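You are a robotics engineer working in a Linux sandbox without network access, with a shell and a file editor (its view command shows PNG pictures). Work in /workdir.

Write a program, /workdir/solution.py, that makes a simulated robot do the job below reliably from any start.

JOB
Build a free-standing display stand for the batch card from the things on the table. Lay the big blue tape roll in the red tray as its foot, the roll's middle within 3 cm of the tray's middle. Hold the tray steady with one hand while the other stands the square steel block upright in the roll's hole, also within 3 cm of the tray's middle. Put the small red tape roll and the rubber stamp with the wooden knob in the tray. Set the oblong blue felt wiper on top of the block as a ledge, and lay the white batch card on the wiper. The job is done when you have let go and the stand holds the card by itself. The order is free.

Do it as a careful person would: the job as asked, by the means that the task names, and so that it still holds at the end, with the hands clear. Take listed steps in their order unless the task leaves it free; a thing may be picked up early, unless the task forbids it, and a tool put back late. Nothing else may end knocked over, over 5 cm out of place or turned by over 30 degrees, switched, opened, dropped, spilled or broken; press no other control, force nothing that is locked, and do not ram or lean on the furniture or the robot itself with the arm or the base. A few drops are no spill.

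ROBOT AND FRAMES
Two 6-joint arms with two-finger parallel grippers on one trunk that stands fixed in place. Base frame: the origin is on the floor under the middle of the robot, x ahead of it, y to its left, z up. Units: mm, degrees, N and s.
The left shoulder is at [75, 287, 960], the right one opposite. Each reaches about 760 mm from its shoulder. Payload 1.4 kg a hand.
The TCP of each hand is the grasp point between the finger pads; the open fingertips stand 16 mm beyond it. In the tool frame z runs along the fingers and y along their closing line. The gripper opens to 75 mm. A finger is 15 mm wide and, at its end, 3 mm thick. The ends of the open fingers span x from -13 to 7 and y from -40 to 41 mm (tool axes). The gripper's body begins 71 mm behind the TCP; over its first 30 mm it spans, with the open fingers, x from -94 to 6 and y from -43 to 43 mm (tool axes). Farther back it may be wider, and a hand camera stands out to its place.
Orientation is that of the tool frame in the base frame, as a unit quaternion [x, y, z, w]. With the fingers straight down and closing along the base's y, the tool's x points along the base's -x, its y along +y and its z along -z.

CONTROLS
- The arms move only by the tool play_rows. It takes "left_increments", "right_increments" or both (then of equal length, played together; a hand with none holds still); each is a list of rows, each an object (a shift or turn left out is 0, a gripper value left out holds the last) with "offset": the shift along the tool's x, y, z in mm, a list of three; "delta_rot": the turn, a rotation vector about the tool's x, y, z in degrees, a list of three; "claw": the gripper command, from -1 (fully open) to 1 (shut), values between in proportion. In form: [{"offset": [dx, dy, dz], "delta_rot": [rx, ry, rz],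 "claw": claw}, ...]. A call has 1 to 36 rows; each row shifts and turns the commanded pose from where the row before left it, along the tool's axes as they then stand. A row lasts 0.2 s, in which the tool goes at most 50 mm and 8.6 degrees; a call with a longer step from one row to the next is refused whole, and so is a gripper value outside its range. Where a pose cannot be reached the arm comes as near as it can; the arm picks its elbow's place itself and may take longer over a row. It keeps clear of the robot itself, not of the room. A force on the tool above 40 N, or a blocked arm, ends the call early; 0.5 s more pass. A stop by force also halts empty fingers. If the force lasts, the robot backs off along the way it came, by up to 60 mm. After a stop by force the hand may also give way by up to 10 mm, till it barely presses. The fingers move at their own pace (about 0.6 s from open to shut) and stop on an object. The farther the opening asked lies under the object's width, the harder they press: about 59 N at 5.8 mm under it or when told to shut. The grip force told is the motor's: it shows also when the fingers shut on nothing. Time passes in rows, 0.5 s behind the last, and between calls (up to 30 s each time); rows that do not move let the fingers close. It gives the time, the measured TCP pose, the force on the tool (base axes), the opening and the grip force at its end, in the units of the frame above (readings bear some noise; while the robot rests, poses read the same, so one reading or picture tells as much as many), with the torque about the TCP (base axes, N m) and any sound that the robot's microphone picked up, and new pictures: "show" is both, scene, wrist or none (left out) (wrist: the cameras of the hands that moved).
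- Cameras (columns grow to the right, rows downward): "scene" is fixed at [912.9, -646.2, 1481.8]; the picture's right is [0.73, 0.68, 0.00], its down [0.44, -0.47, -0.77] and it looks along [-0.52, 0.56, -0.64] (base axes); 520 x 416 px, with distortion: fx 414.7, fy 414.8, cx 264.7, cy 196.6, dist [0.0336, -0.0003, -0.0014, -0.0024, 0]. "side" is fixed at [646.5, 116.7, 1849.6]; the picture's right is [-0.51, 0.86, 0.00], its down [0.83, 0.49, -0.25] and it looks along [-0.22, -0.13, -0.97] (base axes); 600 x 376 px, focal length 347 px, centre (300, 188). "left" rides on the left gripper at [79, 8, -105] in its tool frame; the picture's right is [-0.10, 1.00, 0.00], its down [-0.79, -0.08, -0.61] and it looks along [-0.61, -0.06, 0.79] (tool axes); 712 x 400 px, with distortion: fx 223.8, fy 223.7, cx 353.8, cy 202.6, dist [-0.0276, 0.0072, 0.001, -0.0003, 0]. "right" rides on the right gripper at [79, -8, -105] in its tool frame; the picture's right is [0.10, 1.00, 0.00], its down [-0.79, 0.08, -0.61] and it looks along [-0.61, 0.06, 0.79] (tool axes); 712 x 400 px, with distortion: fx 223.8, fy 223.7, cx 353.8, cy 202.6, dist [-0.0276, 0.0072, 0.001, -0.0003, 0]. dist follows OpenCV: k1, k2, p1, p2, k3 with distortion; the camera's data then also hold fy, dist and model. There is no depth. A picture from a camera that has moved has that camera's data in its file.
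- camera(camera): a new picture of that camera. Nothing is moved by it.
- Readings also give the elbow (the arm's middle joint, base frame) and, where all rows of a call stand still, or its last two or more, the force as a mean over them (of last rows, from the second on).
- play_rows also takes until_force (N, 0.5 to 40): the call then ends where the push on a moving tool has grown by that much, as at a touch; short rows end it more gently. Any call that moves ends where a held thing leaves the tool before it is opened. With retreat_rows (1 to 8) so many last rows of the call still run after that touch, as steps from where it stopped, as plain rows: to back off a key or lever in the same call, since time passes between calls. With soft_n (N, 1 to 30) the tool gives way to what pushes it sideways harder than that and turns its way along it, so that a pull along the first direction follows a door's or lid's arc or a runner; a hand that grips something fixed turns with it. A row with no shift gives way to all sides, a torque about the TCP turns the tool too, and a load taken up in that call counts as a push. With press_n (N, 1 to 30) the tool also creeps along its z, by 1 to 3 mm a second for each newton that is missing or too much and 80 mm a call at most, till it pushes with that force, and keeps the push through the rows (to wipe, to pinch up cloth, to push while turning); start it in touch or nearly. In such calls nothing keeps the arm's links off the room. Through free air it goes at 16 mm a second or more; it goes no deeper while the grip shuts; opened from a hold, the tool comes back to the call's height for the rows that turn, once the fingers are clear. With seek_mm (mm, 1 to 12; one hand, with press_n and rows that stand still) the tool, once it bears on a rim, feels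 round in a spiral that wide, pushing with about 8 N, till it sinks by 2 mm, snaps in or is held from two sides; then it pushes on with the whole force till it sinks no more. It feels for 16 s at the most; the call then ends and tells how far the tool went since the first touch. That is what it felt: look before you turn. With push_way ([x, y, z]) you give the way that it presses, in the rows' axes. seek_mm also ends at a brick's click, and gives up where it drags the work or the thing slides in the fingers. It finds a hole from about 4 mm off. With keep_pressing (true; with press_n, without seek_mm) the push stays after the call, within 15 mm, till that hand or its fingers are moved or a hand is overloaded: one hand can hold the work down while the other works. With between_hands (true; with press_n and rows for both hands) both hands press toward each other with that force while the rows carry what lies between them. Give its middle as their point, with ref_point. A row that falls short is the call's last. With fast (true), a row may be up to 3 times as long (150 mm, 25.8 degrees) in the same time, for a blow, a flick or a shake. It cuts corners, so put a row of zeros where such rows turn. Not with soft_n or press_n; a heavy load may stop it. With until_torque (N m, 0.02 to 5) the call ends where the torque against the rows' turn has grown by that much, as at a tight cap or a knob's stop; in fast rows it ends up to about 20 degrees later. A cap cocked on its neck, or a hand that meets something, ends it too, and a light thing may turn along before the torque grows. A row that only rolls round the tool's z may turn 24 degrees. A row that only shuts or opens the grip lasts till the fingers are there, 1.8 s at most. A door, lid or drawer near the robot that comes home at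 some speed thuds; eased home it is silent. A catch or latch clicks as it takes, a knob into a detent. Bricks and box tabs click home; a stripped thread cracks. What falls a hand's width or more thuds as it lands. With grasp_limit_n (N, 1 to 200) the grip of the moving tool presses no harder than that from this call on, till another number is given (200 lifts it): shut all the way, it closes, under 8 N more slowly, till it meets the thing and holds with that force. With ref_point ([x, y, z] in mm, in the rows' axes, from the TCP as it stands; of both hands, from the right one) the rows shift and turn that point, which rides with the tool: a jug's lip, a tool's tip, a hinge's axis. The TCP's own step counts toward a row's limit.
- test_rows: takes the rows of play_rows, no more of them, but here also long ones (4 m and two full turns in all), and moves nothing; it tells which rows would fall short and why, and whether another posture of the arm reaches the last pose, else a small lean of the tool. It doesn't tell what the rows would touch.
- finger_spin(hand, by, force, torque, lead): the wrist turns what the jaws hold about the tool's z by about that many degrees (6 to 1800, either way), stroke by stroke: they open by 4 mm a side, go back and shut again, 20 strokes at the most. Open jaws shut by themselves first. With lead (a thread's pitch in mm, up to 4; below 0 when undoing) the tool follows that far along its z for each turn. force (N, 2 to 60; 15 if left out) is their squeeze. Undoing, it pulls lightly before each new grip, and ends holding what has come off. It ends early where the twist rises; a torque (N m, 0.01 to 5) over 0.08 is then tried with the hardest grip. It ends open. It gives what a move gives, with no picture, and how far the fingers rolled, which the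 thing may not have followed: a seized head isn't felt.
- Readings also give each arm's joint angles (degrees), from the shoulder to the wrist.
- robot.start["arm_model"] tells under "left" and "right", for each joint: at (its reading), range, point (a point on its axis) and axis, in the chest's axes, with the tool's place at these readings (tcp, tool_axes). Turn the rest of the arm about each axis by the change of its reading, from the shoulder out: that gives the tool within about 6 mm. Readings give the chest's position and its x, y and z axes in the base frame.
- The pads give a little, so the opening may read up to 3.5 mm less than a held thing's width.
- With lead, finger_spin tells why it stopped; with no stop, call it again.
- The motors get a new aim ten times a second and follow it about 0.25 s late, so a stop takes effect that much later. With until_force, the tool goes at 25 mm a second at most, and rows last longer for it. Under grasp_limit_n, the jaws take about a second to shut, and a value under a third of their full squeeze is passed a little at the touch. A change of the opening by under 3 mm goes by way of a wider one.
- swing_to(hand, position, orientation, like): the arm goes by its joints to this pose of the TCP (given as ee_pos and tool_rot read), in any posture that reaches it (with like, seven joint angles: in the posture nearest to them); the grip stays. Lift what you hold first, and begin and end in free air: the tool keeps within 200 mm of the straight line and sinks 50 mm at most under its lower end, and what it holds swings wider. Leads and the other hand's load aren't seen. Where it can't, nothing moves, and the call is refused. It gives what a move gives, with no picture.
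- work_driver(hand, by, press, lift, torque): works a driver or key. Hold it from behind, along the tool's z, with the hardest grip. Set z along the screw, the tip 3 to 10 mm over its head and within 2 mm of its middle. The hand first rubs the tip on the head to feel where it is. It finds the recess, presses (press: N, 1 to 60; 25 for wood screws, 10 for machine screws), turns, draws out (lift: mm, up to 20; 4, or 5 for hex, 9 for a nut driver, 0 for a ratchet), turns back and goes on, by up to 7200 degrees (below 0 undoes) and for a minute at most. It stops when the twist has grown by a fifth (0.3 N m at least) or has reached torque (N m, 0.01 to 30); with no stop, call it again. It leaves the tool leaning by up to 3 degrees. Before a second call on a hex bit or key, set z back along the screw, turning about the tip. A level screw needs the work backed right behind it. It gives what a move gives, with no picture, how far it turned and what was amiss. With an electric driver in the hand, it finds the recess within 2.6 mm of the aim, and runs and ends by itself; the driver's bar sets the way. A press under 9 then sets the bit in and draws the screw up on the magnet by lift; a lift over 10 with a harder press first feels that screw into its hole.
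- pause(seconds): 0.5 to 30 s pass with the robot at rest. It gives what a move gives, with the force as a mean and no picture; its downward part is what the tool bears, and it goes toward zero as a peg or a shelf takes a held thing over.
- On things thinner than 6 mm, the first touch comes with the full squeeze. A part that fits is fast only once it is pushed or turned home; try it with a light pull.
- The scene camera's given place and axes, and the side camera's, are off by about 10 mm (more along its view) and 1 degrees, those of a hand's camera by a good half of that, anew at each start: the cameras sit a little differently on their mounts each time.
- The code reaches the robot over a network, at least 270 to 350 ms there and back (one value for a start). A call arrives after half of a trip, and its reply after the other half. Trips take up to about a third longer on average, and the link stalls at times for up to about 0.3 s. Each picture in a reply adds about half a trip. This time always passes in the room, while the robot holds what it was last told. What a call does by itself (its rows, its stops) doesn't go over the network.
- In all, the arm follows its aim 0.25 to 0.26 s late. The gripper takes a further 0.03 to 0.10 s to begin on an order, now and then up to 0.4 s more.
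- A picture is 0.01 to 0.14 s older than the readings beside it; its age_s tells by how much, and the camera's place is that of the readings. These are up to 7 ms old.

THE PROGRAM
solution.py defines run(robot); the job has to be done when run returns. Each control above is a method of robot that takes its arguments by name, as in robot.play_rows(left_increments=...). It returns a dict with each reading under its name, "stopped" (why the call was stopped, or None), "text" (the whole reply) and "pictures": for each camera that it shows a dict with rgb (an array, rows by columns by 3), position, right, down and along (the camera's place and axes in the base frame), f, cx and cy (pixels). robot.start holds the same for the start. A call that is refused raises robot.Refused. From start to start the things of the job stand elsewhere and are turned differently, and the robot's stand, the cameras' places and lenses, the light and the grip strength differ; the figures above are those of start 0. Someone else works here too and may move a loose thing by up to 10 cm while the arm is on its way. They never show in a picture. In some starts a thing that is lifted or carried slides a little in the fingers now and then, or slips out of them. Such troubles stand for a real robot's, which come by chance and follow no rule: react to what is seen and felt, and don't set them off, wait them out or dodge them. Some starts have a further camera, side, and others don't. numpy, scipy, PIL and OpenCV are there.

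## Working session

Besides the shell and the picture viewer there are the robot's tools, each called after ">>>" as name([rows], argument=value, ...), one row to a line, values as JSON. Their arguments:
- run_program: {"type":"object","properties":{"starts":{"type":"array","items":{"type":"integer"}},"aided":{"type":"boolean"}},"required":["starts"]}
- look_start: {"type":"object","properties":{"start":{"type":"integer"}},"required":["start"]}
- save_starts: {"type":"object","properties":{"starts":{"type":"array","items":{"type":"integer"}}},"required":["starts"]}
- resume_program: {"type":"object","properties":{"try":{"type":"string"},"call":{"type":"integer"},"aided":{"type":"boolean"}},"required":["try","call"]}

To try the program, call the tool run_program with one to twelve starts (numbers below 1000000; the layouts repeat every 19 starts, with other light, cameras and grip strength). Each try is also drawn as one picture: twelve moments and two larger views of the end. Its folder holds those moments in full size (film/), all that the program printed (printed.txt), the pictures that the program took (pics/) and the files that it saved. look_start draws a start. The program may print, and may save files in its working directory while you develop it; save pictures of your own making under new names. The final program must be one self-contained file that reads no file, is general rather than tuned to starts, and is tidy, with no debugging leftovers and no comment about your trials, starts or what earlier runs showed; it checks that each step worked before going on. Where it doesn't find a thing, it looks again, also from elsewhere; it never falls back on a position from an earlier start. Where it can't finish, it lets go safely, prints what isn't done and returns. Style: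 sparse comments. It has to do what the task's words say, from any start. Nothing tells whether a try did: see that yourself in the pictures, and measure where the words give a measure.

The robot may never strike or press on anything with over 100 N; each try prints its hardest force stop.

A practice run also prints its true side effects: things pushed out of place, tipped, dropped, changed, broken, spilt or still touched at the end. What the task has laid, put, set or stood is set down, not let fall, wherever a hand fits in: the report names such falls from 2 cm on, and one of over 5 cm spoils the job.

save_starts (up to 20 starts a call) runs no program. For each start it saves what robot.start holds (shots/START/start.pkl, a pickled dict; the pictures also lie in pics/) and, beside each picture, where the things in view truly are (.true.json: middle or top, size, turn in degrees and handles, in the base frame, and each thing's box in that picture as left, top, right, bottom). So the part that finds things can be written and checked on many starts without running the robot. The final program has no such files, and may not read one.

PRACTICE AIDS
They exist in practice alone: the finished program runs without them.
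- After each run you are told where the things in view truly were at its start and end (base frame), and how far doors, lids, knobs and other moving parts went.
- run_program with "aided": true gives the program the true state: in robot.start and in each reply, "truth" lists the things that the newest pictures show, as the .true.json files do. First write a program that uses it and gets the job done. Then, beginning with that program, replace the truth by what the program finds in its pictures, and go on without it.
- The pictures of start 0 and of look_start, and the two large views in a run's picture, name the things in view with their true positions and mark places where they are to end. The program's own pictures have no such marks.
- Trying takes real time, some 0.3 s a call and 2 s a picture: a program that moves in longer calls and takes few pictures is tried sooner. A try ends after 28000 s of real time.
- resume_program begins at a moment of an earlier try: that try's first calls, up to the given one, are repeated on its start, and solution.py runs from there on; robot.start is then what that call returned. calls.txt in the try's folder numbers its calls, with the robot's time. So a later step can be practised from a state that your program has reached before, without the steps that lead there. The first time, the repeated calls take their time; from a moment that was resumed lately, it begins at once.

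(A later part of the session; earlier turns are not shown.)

>>> run_program(starts=[150,151,152,153,154,155,156,157,158,159,160,182])

```text
start 150: the program ran to its end; ended at 404 s after 212 calls; force stops 0; side effects: none; picture: runs/029_start150/film.png
truly, at the start (base frame, mm): masking tape middle [603.0, -314.0, 792.0], turned 11.0 degrees; reject tray middle [552.0, -106.0, 805.0], turned 3.0 degrees; height gauge block middle [628.0, 138.0, 825.0], turned 179.0 degrees; insulating tape middle [663.0, 312.0, 789.0], turned -96.0 degrees; rubber stamp middle [561.0, -534.0, 819.0], turned 173.0 degrees; felt wiper middle [444.0, -336.0, 801.0], turned 36.0 degrees; batch card middle [460.0, 190.0, 811.0], turned -90.0 degrees; thermal paste tub middle [460.0, 190.0, 795.0], turned -90.0 degrees; main switch middle [475.0, -807.0, 852.0], turned to 0.0 degrees (shut -90.0, open 0.0)
truly, at the end (base frame, mm): masking tape middle [554.0, -105.0, 796.0], turned 44.0 degrees; reject tray middle [553.0, -105.0, 805.0], turned 3.0 degrees; height gauge block middle [554.0, -105.0, 829.0], turned 139.0 degrees; insulating tape middle [456.0, -75.0, 793.0], turned -155.0 degrees; rubber stamp middle [453.0, -148.0, 823.0], turned -126.0 degrees; felt wiper middle [555.0, -105.0, 896.0], turned 28.0 degrees; batch card middle [555.0, -105.0, 918.0], turned -87.0 degrees; thermal paste tub middle [460.0, 190.0, 795.0], turned -90.0 degrees; busbar middle [575.0, 563.0, 787.0], turned -87.0 degrees; mica board middle [465.0, 690.0, 781.0], turned -88.0 degrees; busbar middle [575.0, 619.0, 787.0], turned -93.0 degrees
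truly, parts that move: main switch turns from -90 (shut) to 0 (open) degrees: 0 at the start, 0 to 0 on the way, 0 at the end; pusher back button slides from 0 (shut) to 5 (open) mm: -0 at the start, -0 to -0 on the way, -0 at the end; stack press button slides from 0 (shut) to 5 (open) mm: -0 at the start, -0 to -0 on the way, -0 at the end; cell call button slides from 0 (shut) to 5 (open) mm: -0 at the start, -0 to -0 on the way, -0 at the end; clamp switch turns from -45 (shut) to 45 (open) degrees: -45 at the start, -45 to -45 on the way, -45 at the end; feed start button slides from 0 (shut) to 5 (open) mm: -0 at the start, -0 to -0 on the way, -0 at the end; middle cupboard right door turns from 0 (shut) to 110 (open) degrees: 0 at the start, 0 to 0 on the way, 0 at the end; stack pusher slides from 90 (shut) to -500 (open) mm: 0 at the start, 0 to 0 on the way, 0 at the end
The stand holds the card.

start 151: the program ran to its end; ended at 418 s after 214 calls; force stops 0; side effects: none; picture: runs/029_start151/film.png
truly, at the start (base frame, mm): masking tape middle [624.0, -301.0, 792.0], turned 107.0 degrees; reject tray middle [600.0, -39.0, 805.0], turned -35.0 degrees; height gauge block middle [643.0, 233.0, 825.0], turned 114.0 degrees; insulating tape middle [611.0, 390.0, 789.0], turned -29.0 degrees; rubber stamp middle [652.0, -442.0, 819.0], turned 148.0 degrees; felt wiper middle [485.0, -276.0, 801.0], turned -32.0 degrees; batch card middle [510.0, 240.0, 811.0], turned -90.0 degrees; thermal paste tub middle [510.0, 240.0, 795.0], turned -90.0 degrees; main switch middle [525.0, -757.0, 852.0], turned to 0.0 degrees (shut -90.0, open 0.0)
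truly, at the end (base frame, mm): masking tape middle [603.0, -38.0, 796.0], turned 141.0 degrees; reject tray middle [601.0, -39.0, 805.0], turned -35.0 degrees; height gauge block middle [602.0, -35.0, 829.0], turned 50.0 degrees; insulating tape middle [537.0, 54.0, 793.0], turned -65.0 degrees; rubber stamp middle [502.0, -13.0, 823.0], turned -146.0 degrees; felt wiper middle [603.0, -34.0, 896.0], turned 34.0 degrees; batch card middle [599.0, -36.0, 918.0], turned -76.0 degrees; thermal paste tub middle [510.0, 240.0, 795.0], turned -90.0 degrees
truly, parts that move: main switch turns from -90 (shut) to 0 (open) degrees: 0 at the start, 0 to 0 on the way, 0 at the end; pusher back button slides from 0 (shut) to 5 (open) mm: -0 at the start, -0 to -0 on the way, -0 at the end; stack press button slides from 0 (shut) to 5 (open) mm: -0 at the start, -0 to -0 on the way, -0 at the end; cell call button slides from 0 (shut) to 5 (open) mm: -0 at the start, -0 to -0 on the way, -0 at the end; clamp switch turns from -45 (shut) to 45 (open) degrees: -45 at the start, -45 to -45 on the way, -45 at the end; feed start button slides from 0 (shut) to 5 (open) mm: -0 at the start, -0 to -0 on the way, -0 at the end; middle cupboard right door turns from 0 (shut) to 110 (open) degrees: 0 at the start, 0 to 0 on the way, 0 at the end; middle cupboard left door turns from 0 (shut) to 110 (open) degrees: 0 at the start, 0 to 0 on the way, 0 at the end
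The stand holds the card.

start 152: the program ran to its end; ended at 394 s after 206 calls; force stops 0; side effects: none; picture: runs/029_start152/film.png
truly, at the start (base frame, mm): masking tape middle [611.0, -241.0, 792.0], turned -179.0 degrees; reject tray middle [560.0, 13.0, 805.0], turned -82.0 degrees; height gauge block middle [588.0, 223.0, 825.0], turned 178.0 degrees; insulating tape middle [644.0, 359.0, 789.0], turned -70.0 degrees; rubber stamp middle [483.0, -458.0, 819.0], turned -151.0 degrees; felt wiper middle [423.0, -301.0, 801.0], turned -92.0 degrees; batch card middle [460.0, 290.0, 811.0], turned -90.0 degrees; thermal paste tub middle [460.0, 290.0, 795.0], turned -90.0 degrees; main switch middle [475.0, -707.0, 852.0], turned to 0.0 degrees (shut -90.0, open 0.0); feed start button middle [450.0, -780.0, 847.0], slid to -0.0 (shut 0.0, open 5.0); feed stop button middle [450.0, -840.0, 847.0], slid to -0.0 (shut 0.0, open 5.0)
truly, at the end (base frame, mm): masking tape middle [563.0, 16.0, 796.0], turned -174.0 degrees; reject tray middle [560.0, 13.0, 805.0], turned -81.0 degrees; height gauge block middle [562.0, 15.0, 829.0], turned 133.0 degrees; insulating tape middle [545.0, 118.0, 793.0], turned -141.0 degrees; rubber stamp middle [539.0, -100.0, 823.0], turned -101.0 degrees; felt wiper middle [563.0, 17.0, 896.0], turned -139.0 degrees; batch card middle [561.0, 15.0, 918.0], turned -99.0 degrees; thermal paste tub middle [460.0, 290.0, 795.0], turned -90.0 degrees; main switch middle [475.0, -707.0, 852.0], turned to 0.0 degrees (shut -90.0, open 0.0); feed start button middle [450.0, -780.0, 847.0], slid to -0.0 (shut 0.0, open 5.0)
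truly, parts that move: main switch turns from -90 (shut) to 0 (open) degrees: 0 at the start, 0 to 0 on the way, 0 at the end; feed start button slides from 0 (shut) to 5 (open) mm: -0 at the start, -0 to -0 on the way, -0 at the end; feed stop button slides from 0 (shut) to 5 (open) mm: -0 at the start, -0 to -0 on the way, -0 at the end; pusher back button slides from 0 (shut) to 5 (open) mm: -0 at the start, -0 to -0 on the way, -0 at the end; stack press button slides from 0 (shut) to 5 (open) mm: -0 at the start, -0 to -0 on the way, -0 at the end; cell call button slides from 0 (shut) to 5 (open) mm: -0 at the start, -0 to -0 on the way, -0 at the end; clamp switch turns from -45 (shut) to 45 (open) degrees: -45 at the start, -45 to -45 on the way, -45 at the end; feed speed switch turns from -45 (shut) to 45 (open) degrees: -45 at the start, -45 to -45 on the way, -45 at the end
The stand holds the card.

start 153: the program ran to its end; ended at 421 s after 205 calls; force stops 0; side effects: none; picture: runs/029_start153/film.png
truly, at the start (base frame, mm): masking tape middle [664.0, -271.0, 792.0], turned 107.0 degrees; reject tray middle [526.0, 3.0, 805.0], turned 84.0 degrees; height gauge block middle [645.0, 343.0, 825.0], turned 36.0 degrees; insulating tape middle [730.0, 404.0, 789.0], turned 55.0 degrees; rubber stamp middle [562.0, -434.0, 819.0], turned 45.0 degrees; felt wiper middle [505.0, -271.0, 801.0], turned -8.0 degrees; batch card middle [510.0, 290.0, 811.0], turned -90.0 degrees; thermal paste tub middle [510.0, 290.0, 795.0], turned -90.0 degrees; main switch middle [525.0, -707.0, 852.0], turned to 0.0 degrees (shut -90.0, open 0.0); feed start button middle [500.0, -780.0, 847.0], slid to -0.0 (shut 0.0, open 5.0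)
truly, at the end (base frame, mm): masking tape middle [520.0, 7.0, 796.0], turned 102.0 degrees; reject tray middle [526.0, 3.0, 805.0], turned 84.0 degrees; height gauge block middle [520.0, 6.0, 829.0], turned -41.0 degrees; insulating tape middle [504.0, -109.0, 793.0], turned 20.0 degrees; rubber stamp middle [487.0, 103.0, 823.0], turned 104.0 degrees; felt wiper middle [521.0, 9.0, 896.0], turned 44.0 degrees; batch card middle [521.0, 6.0, 918.0], turned -111.0 degrees; thermal paste tub middle [510.0, 290.0, 795.0], turned -90.0 degrees; main switch middle [525.0, -707.0, 852.0], turned to 0.0 degrees (shut -90.0, open 0.0)
truly, parts that move: main switch turns from -90 (shut) to 0 (open) degrees: 0 at the start, 0 to 0 on the way, 0 at the end; feed start button slides from 0 (shut) to 5 (open) mm: -0 at the start, -0 to -0 on the way, -0 at the end; pusher back button slides from 0 (shut) to 5 (open) mm: -0 at the start, -0 to -0 on the way, -0 at the end; stack press button slides from 0 (shut) to 5 (open) mm: -0 at the start, -0 to -0 on the way, -0 at the end; cell call button slides from 0 (shut) to 5 (open) mm: -0 at the start, -0 to -0 on the way, -0 at the end; clamp switch turns from -45 (shut) to 45 (open) degrees: -45 at the start, -45 to -45 on the way, -45 at the end; feed stop button slides from 0 (shut) to 5 (open) mm: -0 at the start, -0 to -0 on the way, -0 at the end; feed speed switch turns from -45 (shut) to 45 (open) degrees: -45 at the start, -45 to -45 on the way, -45 at the end
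The stand holds the card.

start 154: the program ran to its end; ended at 405 s after 204 calls; force stops 0; side effects: none; picture: runs/029_start154/film.png
truly, at the start (base frame, mm): masking tape middle [582.0, -204.0, 792.0], turned 76.0 degrees; reject tray middle [557.0, 23.0, 805.0], turned 17.0 degrees; height gauge block middle [659.0, 215.0, 825.0], turned -162.0 degrees; insulating tape middle [584.0, 295.0, 789.0], turned 72.0 degrees; rubber stamp middle [537.0, -365.0, 819.0], turned -119.0 degrees; felt wiper middle [464.0, -203.0, 801.0], turned -89.0 degrees; batch card middle [460.0, 290.0, 811.0], turned -90.0 degrees; thermal paste tub middle [460.0, 290.0, 795.0], turned -90.0 degrees; main switch middle [475.0, -707.0, 852.0], turned to 0.0 degrees (shut -90.0, open 0.0); feed start button middle [450.0, -780.0, 847.0], slid to -0.0 (shut 0.0, open 5.0)
truly, at the end (base frame, mm): masking tape middle [560.0, 23.0, 796.0], turned 87.0 degrees; reject tray middle [558.0, 24.0, 805.0], turned 17.0 degrees; height gauge block middle [561.0, 26.0, 829.0], turned 143.0 degrees; insulating tape middle [456.0, 31.0, 793.0], turned 29.0 degrees; rubber stamp middle [467.0, -46.0, 823.0], turned -73.0 degrees; felt wiper middle [562.0, 27.0, 896.0], turned -137.0 degrees; batch card middle [562.0, 25.0, 918.0], turned -93.0 degrees; thermal paste tub middle [460.0, 290.0, 795.0], turned -90.0 degrees; main switch middle [475.0, -707.0, 852.0], turned to 0.0 degrees (shut -90.0, open 0.0)
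truly, parts that move: main switch turns from -90 (shut) to 0 (open) degrees: 0 at the start, 0 to 0 on the way, 0 at the end; feed start button slides from 0 (shut) to 5 (open) mm: -0 at the start, -0 to -0 on the way, -0 at the end; pusher back button slides from 0 (shut) to 5 (open) mm: -0 at the start, -0 to -0 on the way, -0 at the end; stack press button slides from 0 (shut) to 5 (open) mm: -0 at the start, -0 to -0 on the way, -0 at the end; cell call button slides from 0 (shut) to 5 (open) mm: -0 at the start, -0 to -0 on the way, -0 at the end; clamp switch turns from -45 (shut) to 45 (open) degrees: -45 at the start, -45 to -45 on the way, -45 at the end; feed speed switch turns from -45 (shut) to 45 (open) degrees: -45 at the start, -45 to -45 on the way, -45 at the end; feed stop button slides from 0 (shut) to 5 (open) mm: -0 at the start, -0 to -0 on the way, -0 at the end
The stand holds the card.

start 155: the program ran to its end; ended at 409 s after 219 calls; force stops 0; side effects: none; picture: runs/029_start155/film.png
truly, at the start (base frame, mm): masking tape middle [555.0, -407.0, 792.0], turned -98.0 degrees; reject tray middle [465.0, -44.0, 805.0], turned 3.0 degrees; height gauge block middle [624.0, 128.0, 825.0], turned 178.0 degrees; insulating tape middle [540.0, 291.0, 789.0], turned -177.0 degrees; rubber stamp middle [527.0, -506.0, 819.0], turned -165.0 degrees; felt wiper middle [380.0, -351.0, 801.0], turned 56.0 degrees; batch card middle [410.0, 190.0, 811.0], turned -90.0 degrees; thermal paste tub middle [410.0, 190.0, 795.0], turned -90.0 degrees; main switch middle [425.0, -807.0, 852.0], turned to 0.0 degrees (shut -90.0, open 0.0)
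truly, at the end (base frame, mm): masking tape middle [465.0, -41.0, 796.0], turned -18.0 degrees; reject tray middle [465.0, -44.0, 805.0], turned 3.0 degrees; height gauge block middle [464.0, -41.0, 829.0], turned 128.0 degrees; insulating tape middle [575.0, -15.0, 793.0], turned 136.0 degrees; rubber stamp middle [372.0, -86.0, 823.0], turned -97.0 degrees; felt wiper middle [466.0, -41.0, 896.0], turned 37.0 degrees; batch card middle [462.0, -35.0, 918.0], turned -103.0 degrees; thermal paste tub middle [410.0, 190.0, 795.0], turned -90.0 degrees; busbar middle [525.0, 563.0, 787.0], turned -87.0 degrees; mica board middle [415.0, 690.0, 781.0], turned -88.0 degrees; busbar middle [525.0, 619.0, 787.0], turned -93.0 degrees; busbar middle [573.0, 563.0, 787.0], turned -91.0 degrees; busbar tray middle [550.0, 620.0, 790.0], turned -90.0 degrees; busbar middle [525.0, 675.0, 787.0], turned -94.0 degrees; busbar middle [573.0, 619.0, 787.0], turned -94.0 degrees; pusher back button middle [660.0, -430.0, 832.0], slid to -0.0 (shut 0.0, open 5.0)
truly, parts that move: main switch turns from -90 (shut) to 0 (open) degrees: 0 at the start, 0 to 0 on the way, 0 at the end; pusher back button slides from 0 (shut) to 5 (open) mm: -0 at the start, -0 to -0 on the way, -0 at the end; stack press button slides from 0 (shut) to 5 (open) mm: -0 at the start, -0 to -0 on the way, -0 at the end; cell call button slides from 0 (shut) to 5 (open) mm: -0 at the start, -0 to -0 on the way, -0 at the end; clamp switch turns from -45 (shut) to 45 (open) degrees: -45 at the start, -45 to -45 on the way, -45 at the end; middle cupboard right door turns from 0 (shut) to 110 (open) degrees: 0 at the start, 0 to 0 on the way, 0 at the end; middle cupboard left door turns from 0 (shut)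 to 110 (open) degrees: 0 at the start, 0 to 0 on the way, 0 at the end; stack pusher slides from 90 (shut) to -500 (open) mm: 0 at the start, 0 to 0 on the way, 0 at the end
The stand holds the card.

start 156: the program ran to its end; ended at 474 s after 230 calls; force stops 0; side effects: none; picture: runs/029_start156/film.png
truly, at the start (base frame, mm): masking tape middle [538.0, -339.0, 792.0], turned -158.0 degrees; reject tray middle [479.0, 30.0, 805.0], turned 158.0 degrees; height gauge block middle [526.0, 283.0, 825.0], turned -17.0 degrees; insulating tape middle [510.0, 397.0, 789.0], turned -175.0 degrees; rubber stamp middle [413.0, -453.0, 819.0], turned 169.0 degrees; felt wiper middle [397.0, -305.0, 801.0], turned 166.0 degrees; batch card middle [410.0, 290.0, 811.0], turned -90.0 degrees; thermal paste tub middle [410.0, 290.0, 795.0], turned -90.0 degrees; main switch middle [425.0, -707.0, 852.0], turned to 0.0 degrees (shut -90.0, open 0.0); feed start button middle [400.0, -780.0, 847.0], slid to -0.0 (shut 0.0, open 5.0); feed stop button middle [400.0, -840.0, 847.0], slid to -0.0 (shut 0.0, open 5.0); clamp switch middle [660.0, -508.0, 838.0], turned to -45.0 degrees (shut -45.0, open 45.0); feed speed switch middle [480.0, -820.0, 853.0], turned to -45.0 degrees (shut -45.0, open 45.0); cell call button middle [660.0, -440.0, 832.0], slid to -0.0 (shut 0.0, open 5.0)
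truly, at the end (base frame, mm): masking tape middle [478.0, 34.0, 796.0], turned -113.0 degrees; reject tray middle [478.0, 30.0, 805.0], turned 158.0 degrees; height gauge block middle [479.0, 35.0, 829.0], turned -42.0 degrees; insulating tape middle [387.0, 93.0, 793.0], turned 145.0 degrees; rubber stamp middle [563.0, -44.0, 823.0], turned -130.0 degrees; felt wiper middle [478.0, 36.0, 896.0], turned -131.0 degrees; batch card middle [478.0, 34.0, 918.0], turned -116.0 degrees; thermal paste tub middle [410.0, 290.0, 795.0], turned -90.0 degrees; main switch middle [425.0, -707.0, 852.0], turned to 0.0 degrees (shut -90.0, open 0.0); busbar middle [525.0, 663.0, 787.0], turned -87.0 degrees; stack press button middle [660.0, -385.0, 832.0], slid to -0.0 (shut 0.0, open 5.0); cell call button middle [660.0, -440.0, 832.0], slid to -0.0 (shut 0.0, open 5.0); feed start button middle [400.0, -780.0, 847.0], slid to -0.0 (shut 0.0, open 5.0); pusher back button middle [660.0, -330.0, 832.0], slid to -0.0 (shut 0.0, open 5.0); clamp switch middle [660.0, -508.0, 838.0], turned to -45.0 degrees (shut -45.0, open 45.0)
truly, parts that move: main switch turns from -90 (shut) to 0 (open) degrees: 0 at the start, 0 to 0 on the way, 0 at the end; feed start button slides from 0 (shut) to 5 (open) mm: -0 at the start, -0 to -0 on the way, -0 at the end; feed stop button slides from 0 (shut) to 5 (open) mm: -0 at the start, -0 to -0 on the way, -0 at the end; clamp switch turns from -45 (shut) to 45 (open) degrees: -45 at the start, -45 to -45 on the way, -45 at the end; feed speed switch turns from -45 (shut) to 45 (open) degrees: -45 at the start, -45 to -45 on the way, -45 at the end; cell call button slides from 0 (shut) to 5 (open) mm: -0 at the start, -0 to -0 on the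 way, -0 at the end; stack pusher slides from 90 (shut) to -500 (open) mm: 0 at the start, 0 to 0 on the way, 0 at the end; pusher back button slides from 0 (shut) to 5 (open) mm: -0 at the start, -0 to -0 on the way, -0 at the end
Trouble: the red roll is not seen where it was
The stand holds the card.

start 157: the program ran to its end; ended at 411 s after 201 calls; force stops 0; side effects: none; picture: runs/029_start157/film.png
truly, at the start (base frame, mm): masking tape middle [611.0, -291.0, 792.0], turned 99.0 degrees; reject tray middle [616.0, -25.0, 805.0], turned 87.0 degrees; height gauge block middle [592.0, 218.0, 825.0], turned 18.0 degrees; insulating tape middle [530.0, 341.0, 789.0], turned -18.0 degrees; rubber stamp middle [540.0, -493.0, 819.0], turned -152.0 degrees; felt wiper middle [483.0, -320.0, 801.0], turned -78.0 degrees; batch card middle [460.0, 240.0, 811.0], turned -90.0 degrees; thermal paste tub middle [460.0, 240.0, 795.0], turned -90.0 degrees; main switch middle [475.0, -757.0, 852.0], turned to 0.0 degrees (shut -90.0, open 0.0); feed start button middle [450.0, -830.0, 847.0], slid to -0.0 (shut 0.0, open 5.0)
truly, at the end (base frame, mm): masking tape middle [619.0, -21.0, 796.0], turned 65.0 degrees; reject tray middle [617.0, -24.0, 805.0], turned 87.0 degrees; height gauge block middle [619.0, -21.0, 829.0], turned -33.0 degrees; insulating tape middle [586.0, 86.0, 793.0], turned -10.0 degrees; rubber stamp middle [591.0, -128.0, 823.0], turned -103.0 degrees; felt wiper middle [625.0, -19.0, 896.0], turned 36.0 degrees; batch card middle [622.0, -20.0, 918.0], turned -89.0 degrees; thermal paste tub middle [460.0, 240.0, 795.0], turned -90.0 degrees; busbar middle [575.0, 613.0, 787.0], turned -87.0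 degrees; main switch middle [475.0, -757.0, 852.0], turned to 0.0 degrees (shut -90.0, open 0.0)
truly, parts that move: main switch turns from -90 (shut) to 0 (open) degrees: 0 at the start, 0 to 0 on the way, 0 at the end; feed start button slides from 0 (shut) to 5 (open) mm: -0 at the start, -0 to -0 on the way, -0 at the end; pusher back button slides from 0 (shut) to 5 (open) mm: -0 at the start, -0 to -0 on the way, -0 at the end; stack press button slides from 0 (shut) to 5 (open) mm: -0 at the start, -0 to -0 on the way, -0 at the end; cell call button slides from 0 (shut) to 5 (open) mm: -0 at the start, -0 to -0 on the way, -0 at the end; clamp switch turns from -45 (shut) to 45 (open) degrees: -45 at the start, -45 to -45 on the way, -45 at the end; feed speed switch turns from -45 (shut) to 45 (open) degrees: -45 at the start, -45 to -45 on the way, -45 at the end; middle cupboard right door turns from 0 (shut) to 110 (open) degrees: 0 at the start, 0 to 0 on the way, 0 at the end
The stand holds the card.

start 158: the program ran to its end; ended at 390 s after 200 calls; force stops 0; side effects: none; picture: runs/029_start158/film.png
truly, at the start (base frame, mm): masking tape middle [558.0, -415.0, 792.0], turned -6.0 degrees; reject tray middle [475.0, -152.0, 805.0], turned 25.0 degrees; height gauge block middle [503.0, 50.0, 825.0], turned -147.0 degrees; insulating tape middle [519.0, 300.0, 789.0], turned 140.0 degrees; rubber stamp middle [439.0, -477.0, 819.0], turned -14.0 degrees; felt wiper middle [398.0, -371.0, 801.0], turned 160.0 degrees; batch card middle [410.0, 190.0, 811.0], turned -90.0 degrees; thermal paste tub middle [410.0, 190.0, 795.0], turned -90.0 degrees; main switch middle [425.0, -807.0, 852.0], turned to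 0.0 degrees (shut -90.0, open 0.0); busbar middle [525.0, 563.0, 787.0], turned -87.0 degrees; busbar middle [573.0, 563.0, 787.0], turned -91.0 degrees
truly, at the end (base frame, mm): masking tape middle [479.0, -149.0, 796.0], turned 28.0 degrees; reject tray middle [475.0, -151.0, 805.0], turned 25.0 degrees; height gauge block middle [480.0, -150.0, 829.0], turned -149.0 degrees; insulating tape middle [371.0, -160.0, 793.0], turned 64.0 degrees; rubber stamp middle [393.0, -232.0, 823.0], turned 25.0 degrees; felt wiper middle [479.0, -150.0, 896.0], turned -159.0 degrees; batch card middle [476.0, -151.0, 918.0], turned -84.0 degrees; thermal paste tub middle [410.0, 189.0, 795.0], turned -89.0 degrees; busbar middle [525.0, 563.0, 787.0], turned -87.0 degrees; mica board middle [415.0, 690.0, 781.0], turned -88.0 degrees; busbar middle [525.0, 619.0, 787.0], turned -93.0 degrees; busbar middle [573.0, 563.0, 787.0], turned -91.0 degrees; busbar tray middle [550.0, 620.0, 790.0], turned -90.0 degrees; pusher back button middle [660.0, -430.0, 832.0], slid to -0.0 (shut 0.0, open 5.0); busbar middle [573.0, 619.0, 787.0], turned -94.0 degrees; busbar middle [525.0, 675.0, 787.0], turned -94.0 degrees
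truly, parts that move: main switch turns from -90 (shut) to 0 (open) degrees: 0 at the start, 0 to 0 on the way, 0 at the end; pusher back button slides from 0 (shut) to 5 (open) mm: -0 at the start, -0 to -0 on the way, -0 at the end; stack press button slides from 0 (shut) to 5 (open) mm: -0 at the start, -0 to -0 on the way, -0 at the end; cell call button slides from 0 (shut) to 5 (open) mm: -0 at the start, -0 to -0 on the way, -0 at the end; clamp switch turns from -45 (shut) to 45 (open) degrees: -45 at the start, -45 to -45 on the way, -45 at the end; middle cupboard right door turns from 0 (shut) to 110 (open) degrees: 0 at the start, 0 to 0 on the way, 0 at the end; stack pusher slides from 90 (shut) to -500 (open) mm: 0 at the start, 0 to 0 on the way, 0 at the end; middle cupboard left door turns from 0 (shut) to 110 (open) degrees: 0 at the start, 0 to 0 on the way, 0 at the end
The stand holds the card.

start 159: the program ran to its end; ended at 389 s after 202 calls; force stops 0; side effects: none; picture: runs/029_start159/film.png
truly, at the start (base frame, mm): masking tape middle [555.0, -348.0, 792.0], turned -101.0 degrees; reject tray middle [518.0, -149.0, 805.0], turned 6.0 degrees; height gauge block middle [473.0, 24.0, 825.0], turned -21.0 degrees; insulating tape middle [631.0, 274.0, 789.0], turned 3.0 degrees; rubber stamp middle [415.0, -504.0, 819.0], turned 152.0 degrees; felt wiper middle [379.0, -345.0, 801.0], turned -164.0 degrees; batch card middle [410.0, 190.0, 811.0], turned -90.0 degrees; thermal paste tub middle [410.0, 190.0, 795.0], turned -90.0 degrees; main switch middle [425.0, -807.0, 852.0], turned to 0.0 degrees (shut -90.0, open 0.0); busbar middle [525.0, 563.0, 787.0], turned -87.0 degrees; busbar middle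 [573.0, 563.0, 787.0], turned -91.0 degrees; feed start button middle [400.0, -880.0, 847.0], slid to -0.0 (shut 0.0, open 5.0)
truly, at the end (base frame, mm): masking tape middle [519.0, -147.0, 796.0], turned -79.0 degrees; reject tray middle [519.0, -148.0, 805.0], turned 6.0 degrees; height gauge block middle [518.0, -149.0, 829.0], turned -48.0 degrees; insulating tape middle [420.0, -124.0, 793.0], turned -29.0 degrees; rubber stamp middle [417.0, -198.0, 823.0], turned -154.0 degrees; felt wiper middle [517.0, -147.0, 896.0], turned -164.0 degrees; batch card middle [516.0, -148.0, 918.0], turned -89.0 degrees; thermal paste tub middle [410.0, 190.0, 795.0], turned -90.0 degrees; busbar middle [525.0, 563.0, 787.0], turned -87.0 degrees; mica board middle [415.0, 690.0, 781.0], turned -88.0 degrees; busbar middle [525.0, 619.0, 787.0], turned -93.0 degrees; busbar middle [573.0, 563.0, 787.0], turned -91.0 degrees; busbar tray middle [550.0, 620.0, 790.0], turned -90.0 degrees; pusher back button middle [660.0, -430.0, 832.0], slid to -0.0 (shut 0.0, open 5.0); busbar middle [573.0, 619.0, 787.0], turned -94.0 degrees; busbar middle [525.0, 675.0, 787.0], turned -94.0 degrees
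truly, parts that move: main switch turns from -90 (shut) to 0 (open) degrees: 0 at the start, 0 to 0 on the way, 0 at the end; feed start button slides from 0 (shut) to 5 (open) mm: -0 at the start, -0 to -0 on the way, -0 at the end; pusher back button slides from 0 (shut) to 5 (open) mm: -0 at the start, -0 to -0 on the way, -0 at the end; stack press button slides from 0 (shut) to 5 (open) mm: -0 at the start, -0 to -0 on the way, -0 at the end; cell call button slides from 0 (shut) to 5 (open) mm: -0 at the start, -0 to -0 on the way, -0 at the end; clamp switch turns from -45 (shut) to 45 (open) degrees: -45 at the start, -45 to -45 on the way, -45 at the end; middle cupboard right door turns from 0 (shut) to 110 (open) degrees: 0 at the start, 0 to 0 on the way, 0 at the end; stack pusher slides from 90 (shut) to -500 (open) mm: 0 at the start, 0 to 0 on the way, 0 at the end
The stand holds the card.

start 160: the program ran to its end; ended at 388 s after 203 calls; force stops 0; side effects: none; picture: runs/029_start160/film.png
truly, at the start (base frame, mm): masking tape middle [586.0, -395.0, 792.0], turned 167.0 degrees; reject tray middle [542.0, -71.0, 805.0], turned 160.0 degrees; height gauge block middle [619.0, 189.0, 825.0], turned -39.0 degrees; insulating tape middle [561.0, 421.0, 789.0], turned -54.0 degrees; rubber stamp middle [421.0, -436.0, 819.0], turned -105.0 degrees; felt wiper middle [445.0, -299.0, 801.0], turned 13.0 degrees; batch card middle [460.0, 240.0, 811.0], turned -90.0 degrees; thermal paste tub middle [460.0, 240.0, 795.0], turned -90.0 degrees; main switch middle [475.0, -757.0, 852.0], turned to 0.0 degrees (shut -90.0, open 0.0); feed start button middle [450.0, -830.0, 847.0], slid to -0.0 (shut 0.0, open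 5.0)
truly, at the end (base frame, mm): masking tape middle [544.0, -69.0, 796.0], turned -137.0 degrees; reject tray middle [543.0, -71.0, 805.0], turned 160.0 degrees; height gauge block middle [547.0, -70.0, 829.0], turned -45.0 degrees; insulating tape middle [452.0, -12.0, 793.0], turned -115.0 degrees; rubber stamp middle [622.0, -141.0, 823.0], turned -61.0 degrees; felt wiper middle [547.0, -71.0, 896.0], turned 36.0 degrees; batch card middle [544.0, -73.0, 918.0], turned -104.0 degrees; thermal paste tub middle [460.0, 240.0, 795.0], turned -90.0 degrees; busbar middle [575.0, 613.0, 787.0], turned -87.0 degrees
truly, parts that move: main switch turns from -90 (shut) to 0 (open) degrees: 0 at the start, 0 to 0 on the way, 0 at the end; feed start button slides from 0 (shut) to 5 (open) mm: -0 at the start, -0 to -0 on the way, -0 at the end; pusher back button slides from 0 (shut) to 5 (open) mm: -0 at the start, -0 to -0 on the way, -0 at the end; stack press button slides from 0 (shut) to 5 (open) mm: -0 at the start, -0 to -0 on the way, -0 at the end; cell call button slides from 0 (shut) to 5 (open) mm: -0 at the start, -0 to -0 on the way, -0 at the end; clamp switch turns from -45 (shut) to 45 (open) degrees: -45 at the start, -45 to -45 on the way, -45 at the end; feed speed switch turns from -45 (shut) to 45 (open) degrees: -45 at the start, -45 to -45 on the way, -45 at the end; middle cupboard right door turns from 0 (shut) to 110 (open) degrees: 0 at the start, 0 to 0 on the way, 0 at the end
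The stand holds the card.

start 182: the program ran to its end; ended at 501 s after 249 calls; force stops 0; side effects: none; picture: runs/029_start182/film.png
truly, at the start (base frame, mm): masking tape middle [591.0, -411.0, 792.0], turned -48.0 degrees; reject tray middle [520.0, 7.0, 805.0], turned -166.0 degrees; height gauge block middle [699.0, 186.0, 825.0], turned 41.0 degrees; insulating tape middle [609.0, 409.0, 789.0], turned 18.0 degrees; rubber stamp middle [446.0, -426.0, 819.0], turned 61.0 degrees; felt wiper middle [489.0, -213.0, 801.0], turned -94.0 degrees; batch card middle [460.0, 240.0, 811.0], turned -90.0 degrees; thermal paste tub middle [460.0, 240.0, 795.0], turned -90.0 degrees; main switch middle [475.0, -757.0, 852.0], turned to 0.0 degrees (shut -90.0, open 0.0); feed start button middle [450.0, -830.0, 847.0], slid to -0.0 (shut 0.0, open 5.0)
truly, at the end (base frame, mm): masking tape middle [523.0, 9.0, 796.0], turned 26.0 degrees; reject tray middle [520.0, 8.0, 805.0], turned -167.0 degrees; height gauge block middle [523.0, 10.0, 829.0], turned -65.0 degrees; insulating tape middle [420.0, 21.0, 793.0], turned -50.0 degrees; rubber stamp middle [425.0, -55.0, 823.0], turned 113.0 degrees; felt wiper middle [524.0, 11.0, 896.0], turned -144.0 degrees; batch card middle [523.0, 9.0, 918.0], turned -99.0 degrees; thermal paste tub middle [460.0, 240.0, 795.0], turned -90.0 degrees; busbar middle [575.0, 613.0, 787.0], turned -87.0 degrees; main switch middle [475.0, -757.0, 852.0], turned to 0.0 degrees (shut -90.0, open 0.0)
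truly, parts that move: main switch turns from -90 (shut) to 0 (open) degrees: 0 at the start, 0 to 0 on the way, 0 at the end; feed start button slides from 0 (shut) to 5 (open) mm: -0 at the start, -0 to -0 on the way, -0 at the end; pusher back button slides from 0 (shut) to 5 (open) mm: -0 at the start, -0 to -0 on the way, -0 at the end; stack press button slides from 0 (shut) to 5 (open) mm: -0 at the start, -0 to -0 on the way, -0 at the end; cell call button slides from 0 (shut) to 5 (open) mm: -0 at the start, -0 to -0 on the way, -0 at the end; clamp switch turns from -45 (shut) to 45 (open) degrees: -45 at the start, -45 to -45 on the way, -45 at the end; feed speed switch turns from -45 (shut) to 45 (open) degrees: -45 at the start, -45 to -45 on the way, -45 at the end; middle cupboard right door turns from 0 (shut) to 110 (open) degrees: 0 at the start, 0 to 0 on the way, 0 at the end
Trouble: the red roll is not seen where it was
The stand holds the card.
```

```bash
cd /workdir; ls runs/029_start156/film | tail -4; ls runs/029_start156/pics | grep scene | head -20 | tr '\n' ' '; echo;  ls runs/029_start182/pics | grep scene.png | tr '\n' ' '; python - <<'EOF'
import cv2,glob,numpy as np
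ims=[]
for d in sorted(glob.glob('/workdir/runs/029_*')):
    fs=sorted(glob.glob(d+'/pics/*scene.png')); im=cv2.imread(fs[-1]); im=cv2.resize(im,(390,312)); cv2.putText(im,d[-3:],(5,20),0,0.7,(0,255,255),2); ims.append(im)
cv2.imwrite('/workdir/v/a.png',np.vstack([np.hstack(ims[i:i+4]) for i in (0,4,8)]))
rows=[]
for s in (156,182):
    fs=sorted(glob.glob('/workdir/runs/029_start%d/pics/*scene.png'%s))
    rows.append(np.hstack([cv2.resize(cv2.imread(f),(390,312)) for f in fs[1:5]]))
cv2.imwrite('/workdir/v/b.png',np.vstack(rows))
EOF
```

```text
08_309s.png
09_360s.png
10_424s.png
11_474s.png
000_scene.json 000_scene.png 019_scene.json 019_scene.png 047_scene.json 047_scene.png 109_scene.json 109_scene.png 120_scene.json 120_scene.png 143_scene.json 143_scene.png 167_scene.json 167_scene.png 187_scene.json 187_scene.png 196_scene.json 196_scene.png 221_scene.json 221_scene.png 
000_scene.png 019_scene.png 048_scene.png 068_scene.png 108_scene.png 117_scene.png 129_scene.png 138_scene.png 158_scene.png 185_scene.png 211_scene.png 238_scene.png 269_scene.png 275_scene.png 
```

View /workdir/v/a.png

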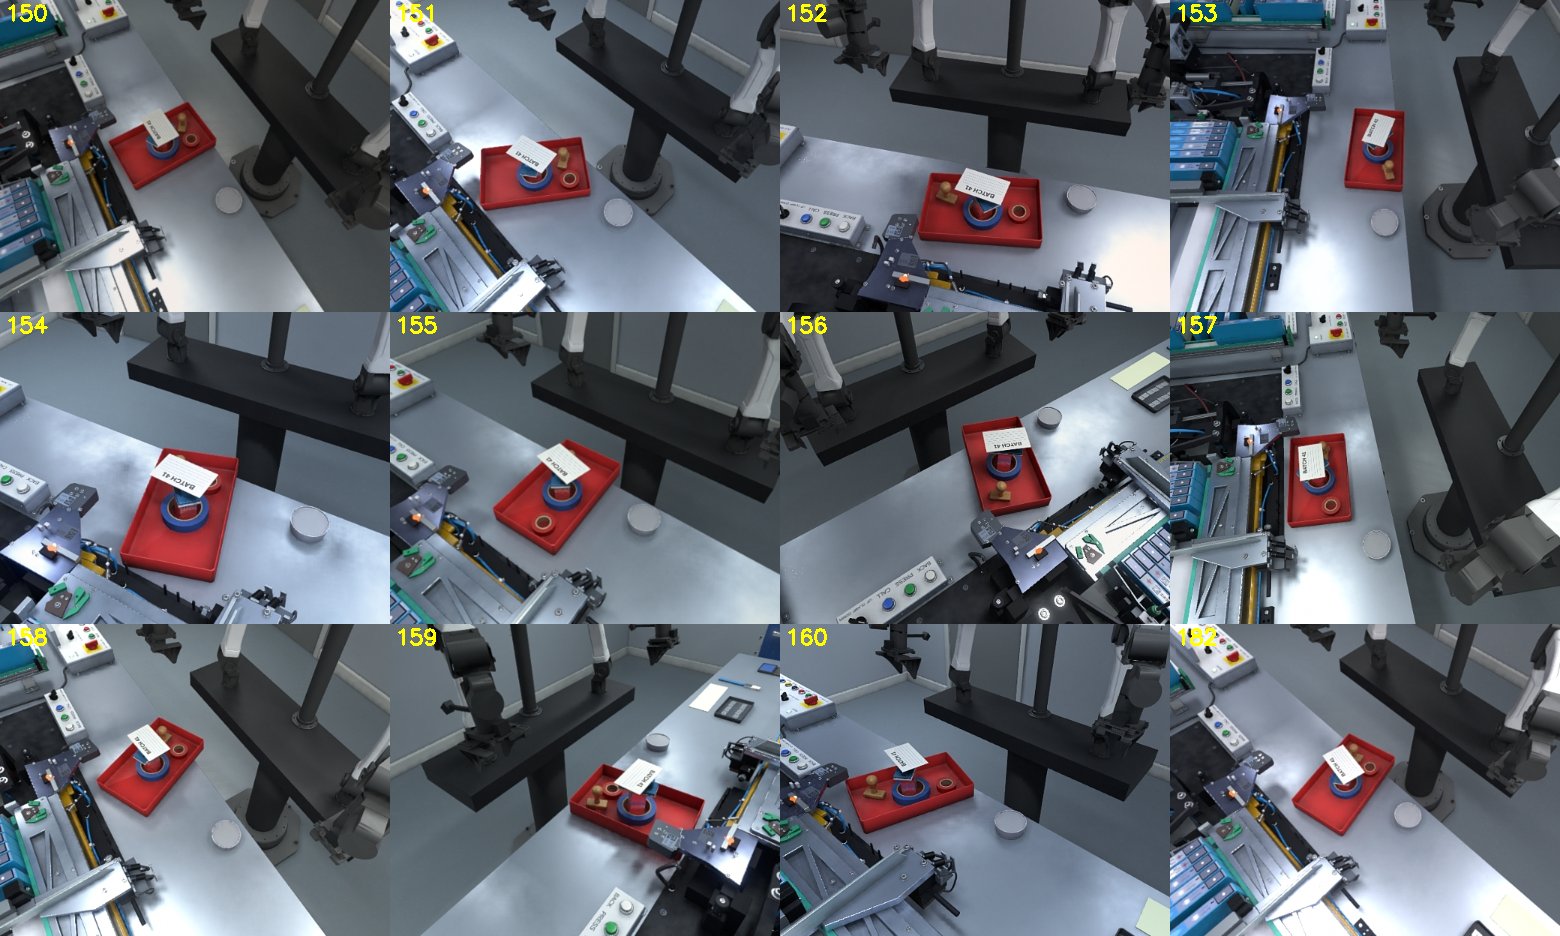

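View /workdir/v/b.png

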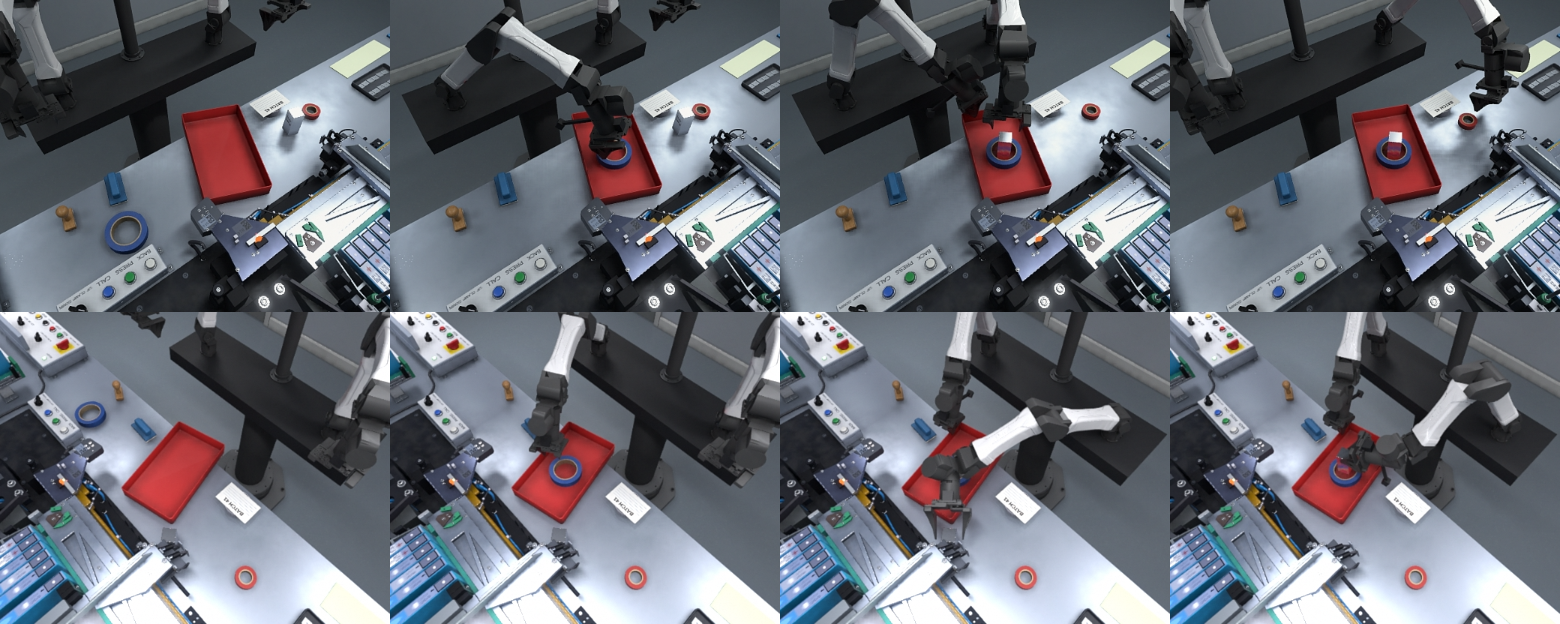

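```bash
cd /workdir; python - <<'EOF'
import cv2,numpy as np
cv2.imwrite('/workdir/v/b.png',np.hstack([cv2.resize(cv2.imread('/workdir/runs/029_start182/pics/%03d_scene.png'%n),(325,260)) for n in (117,129,138,158)]))
EOF
```

```text
(no output)
```

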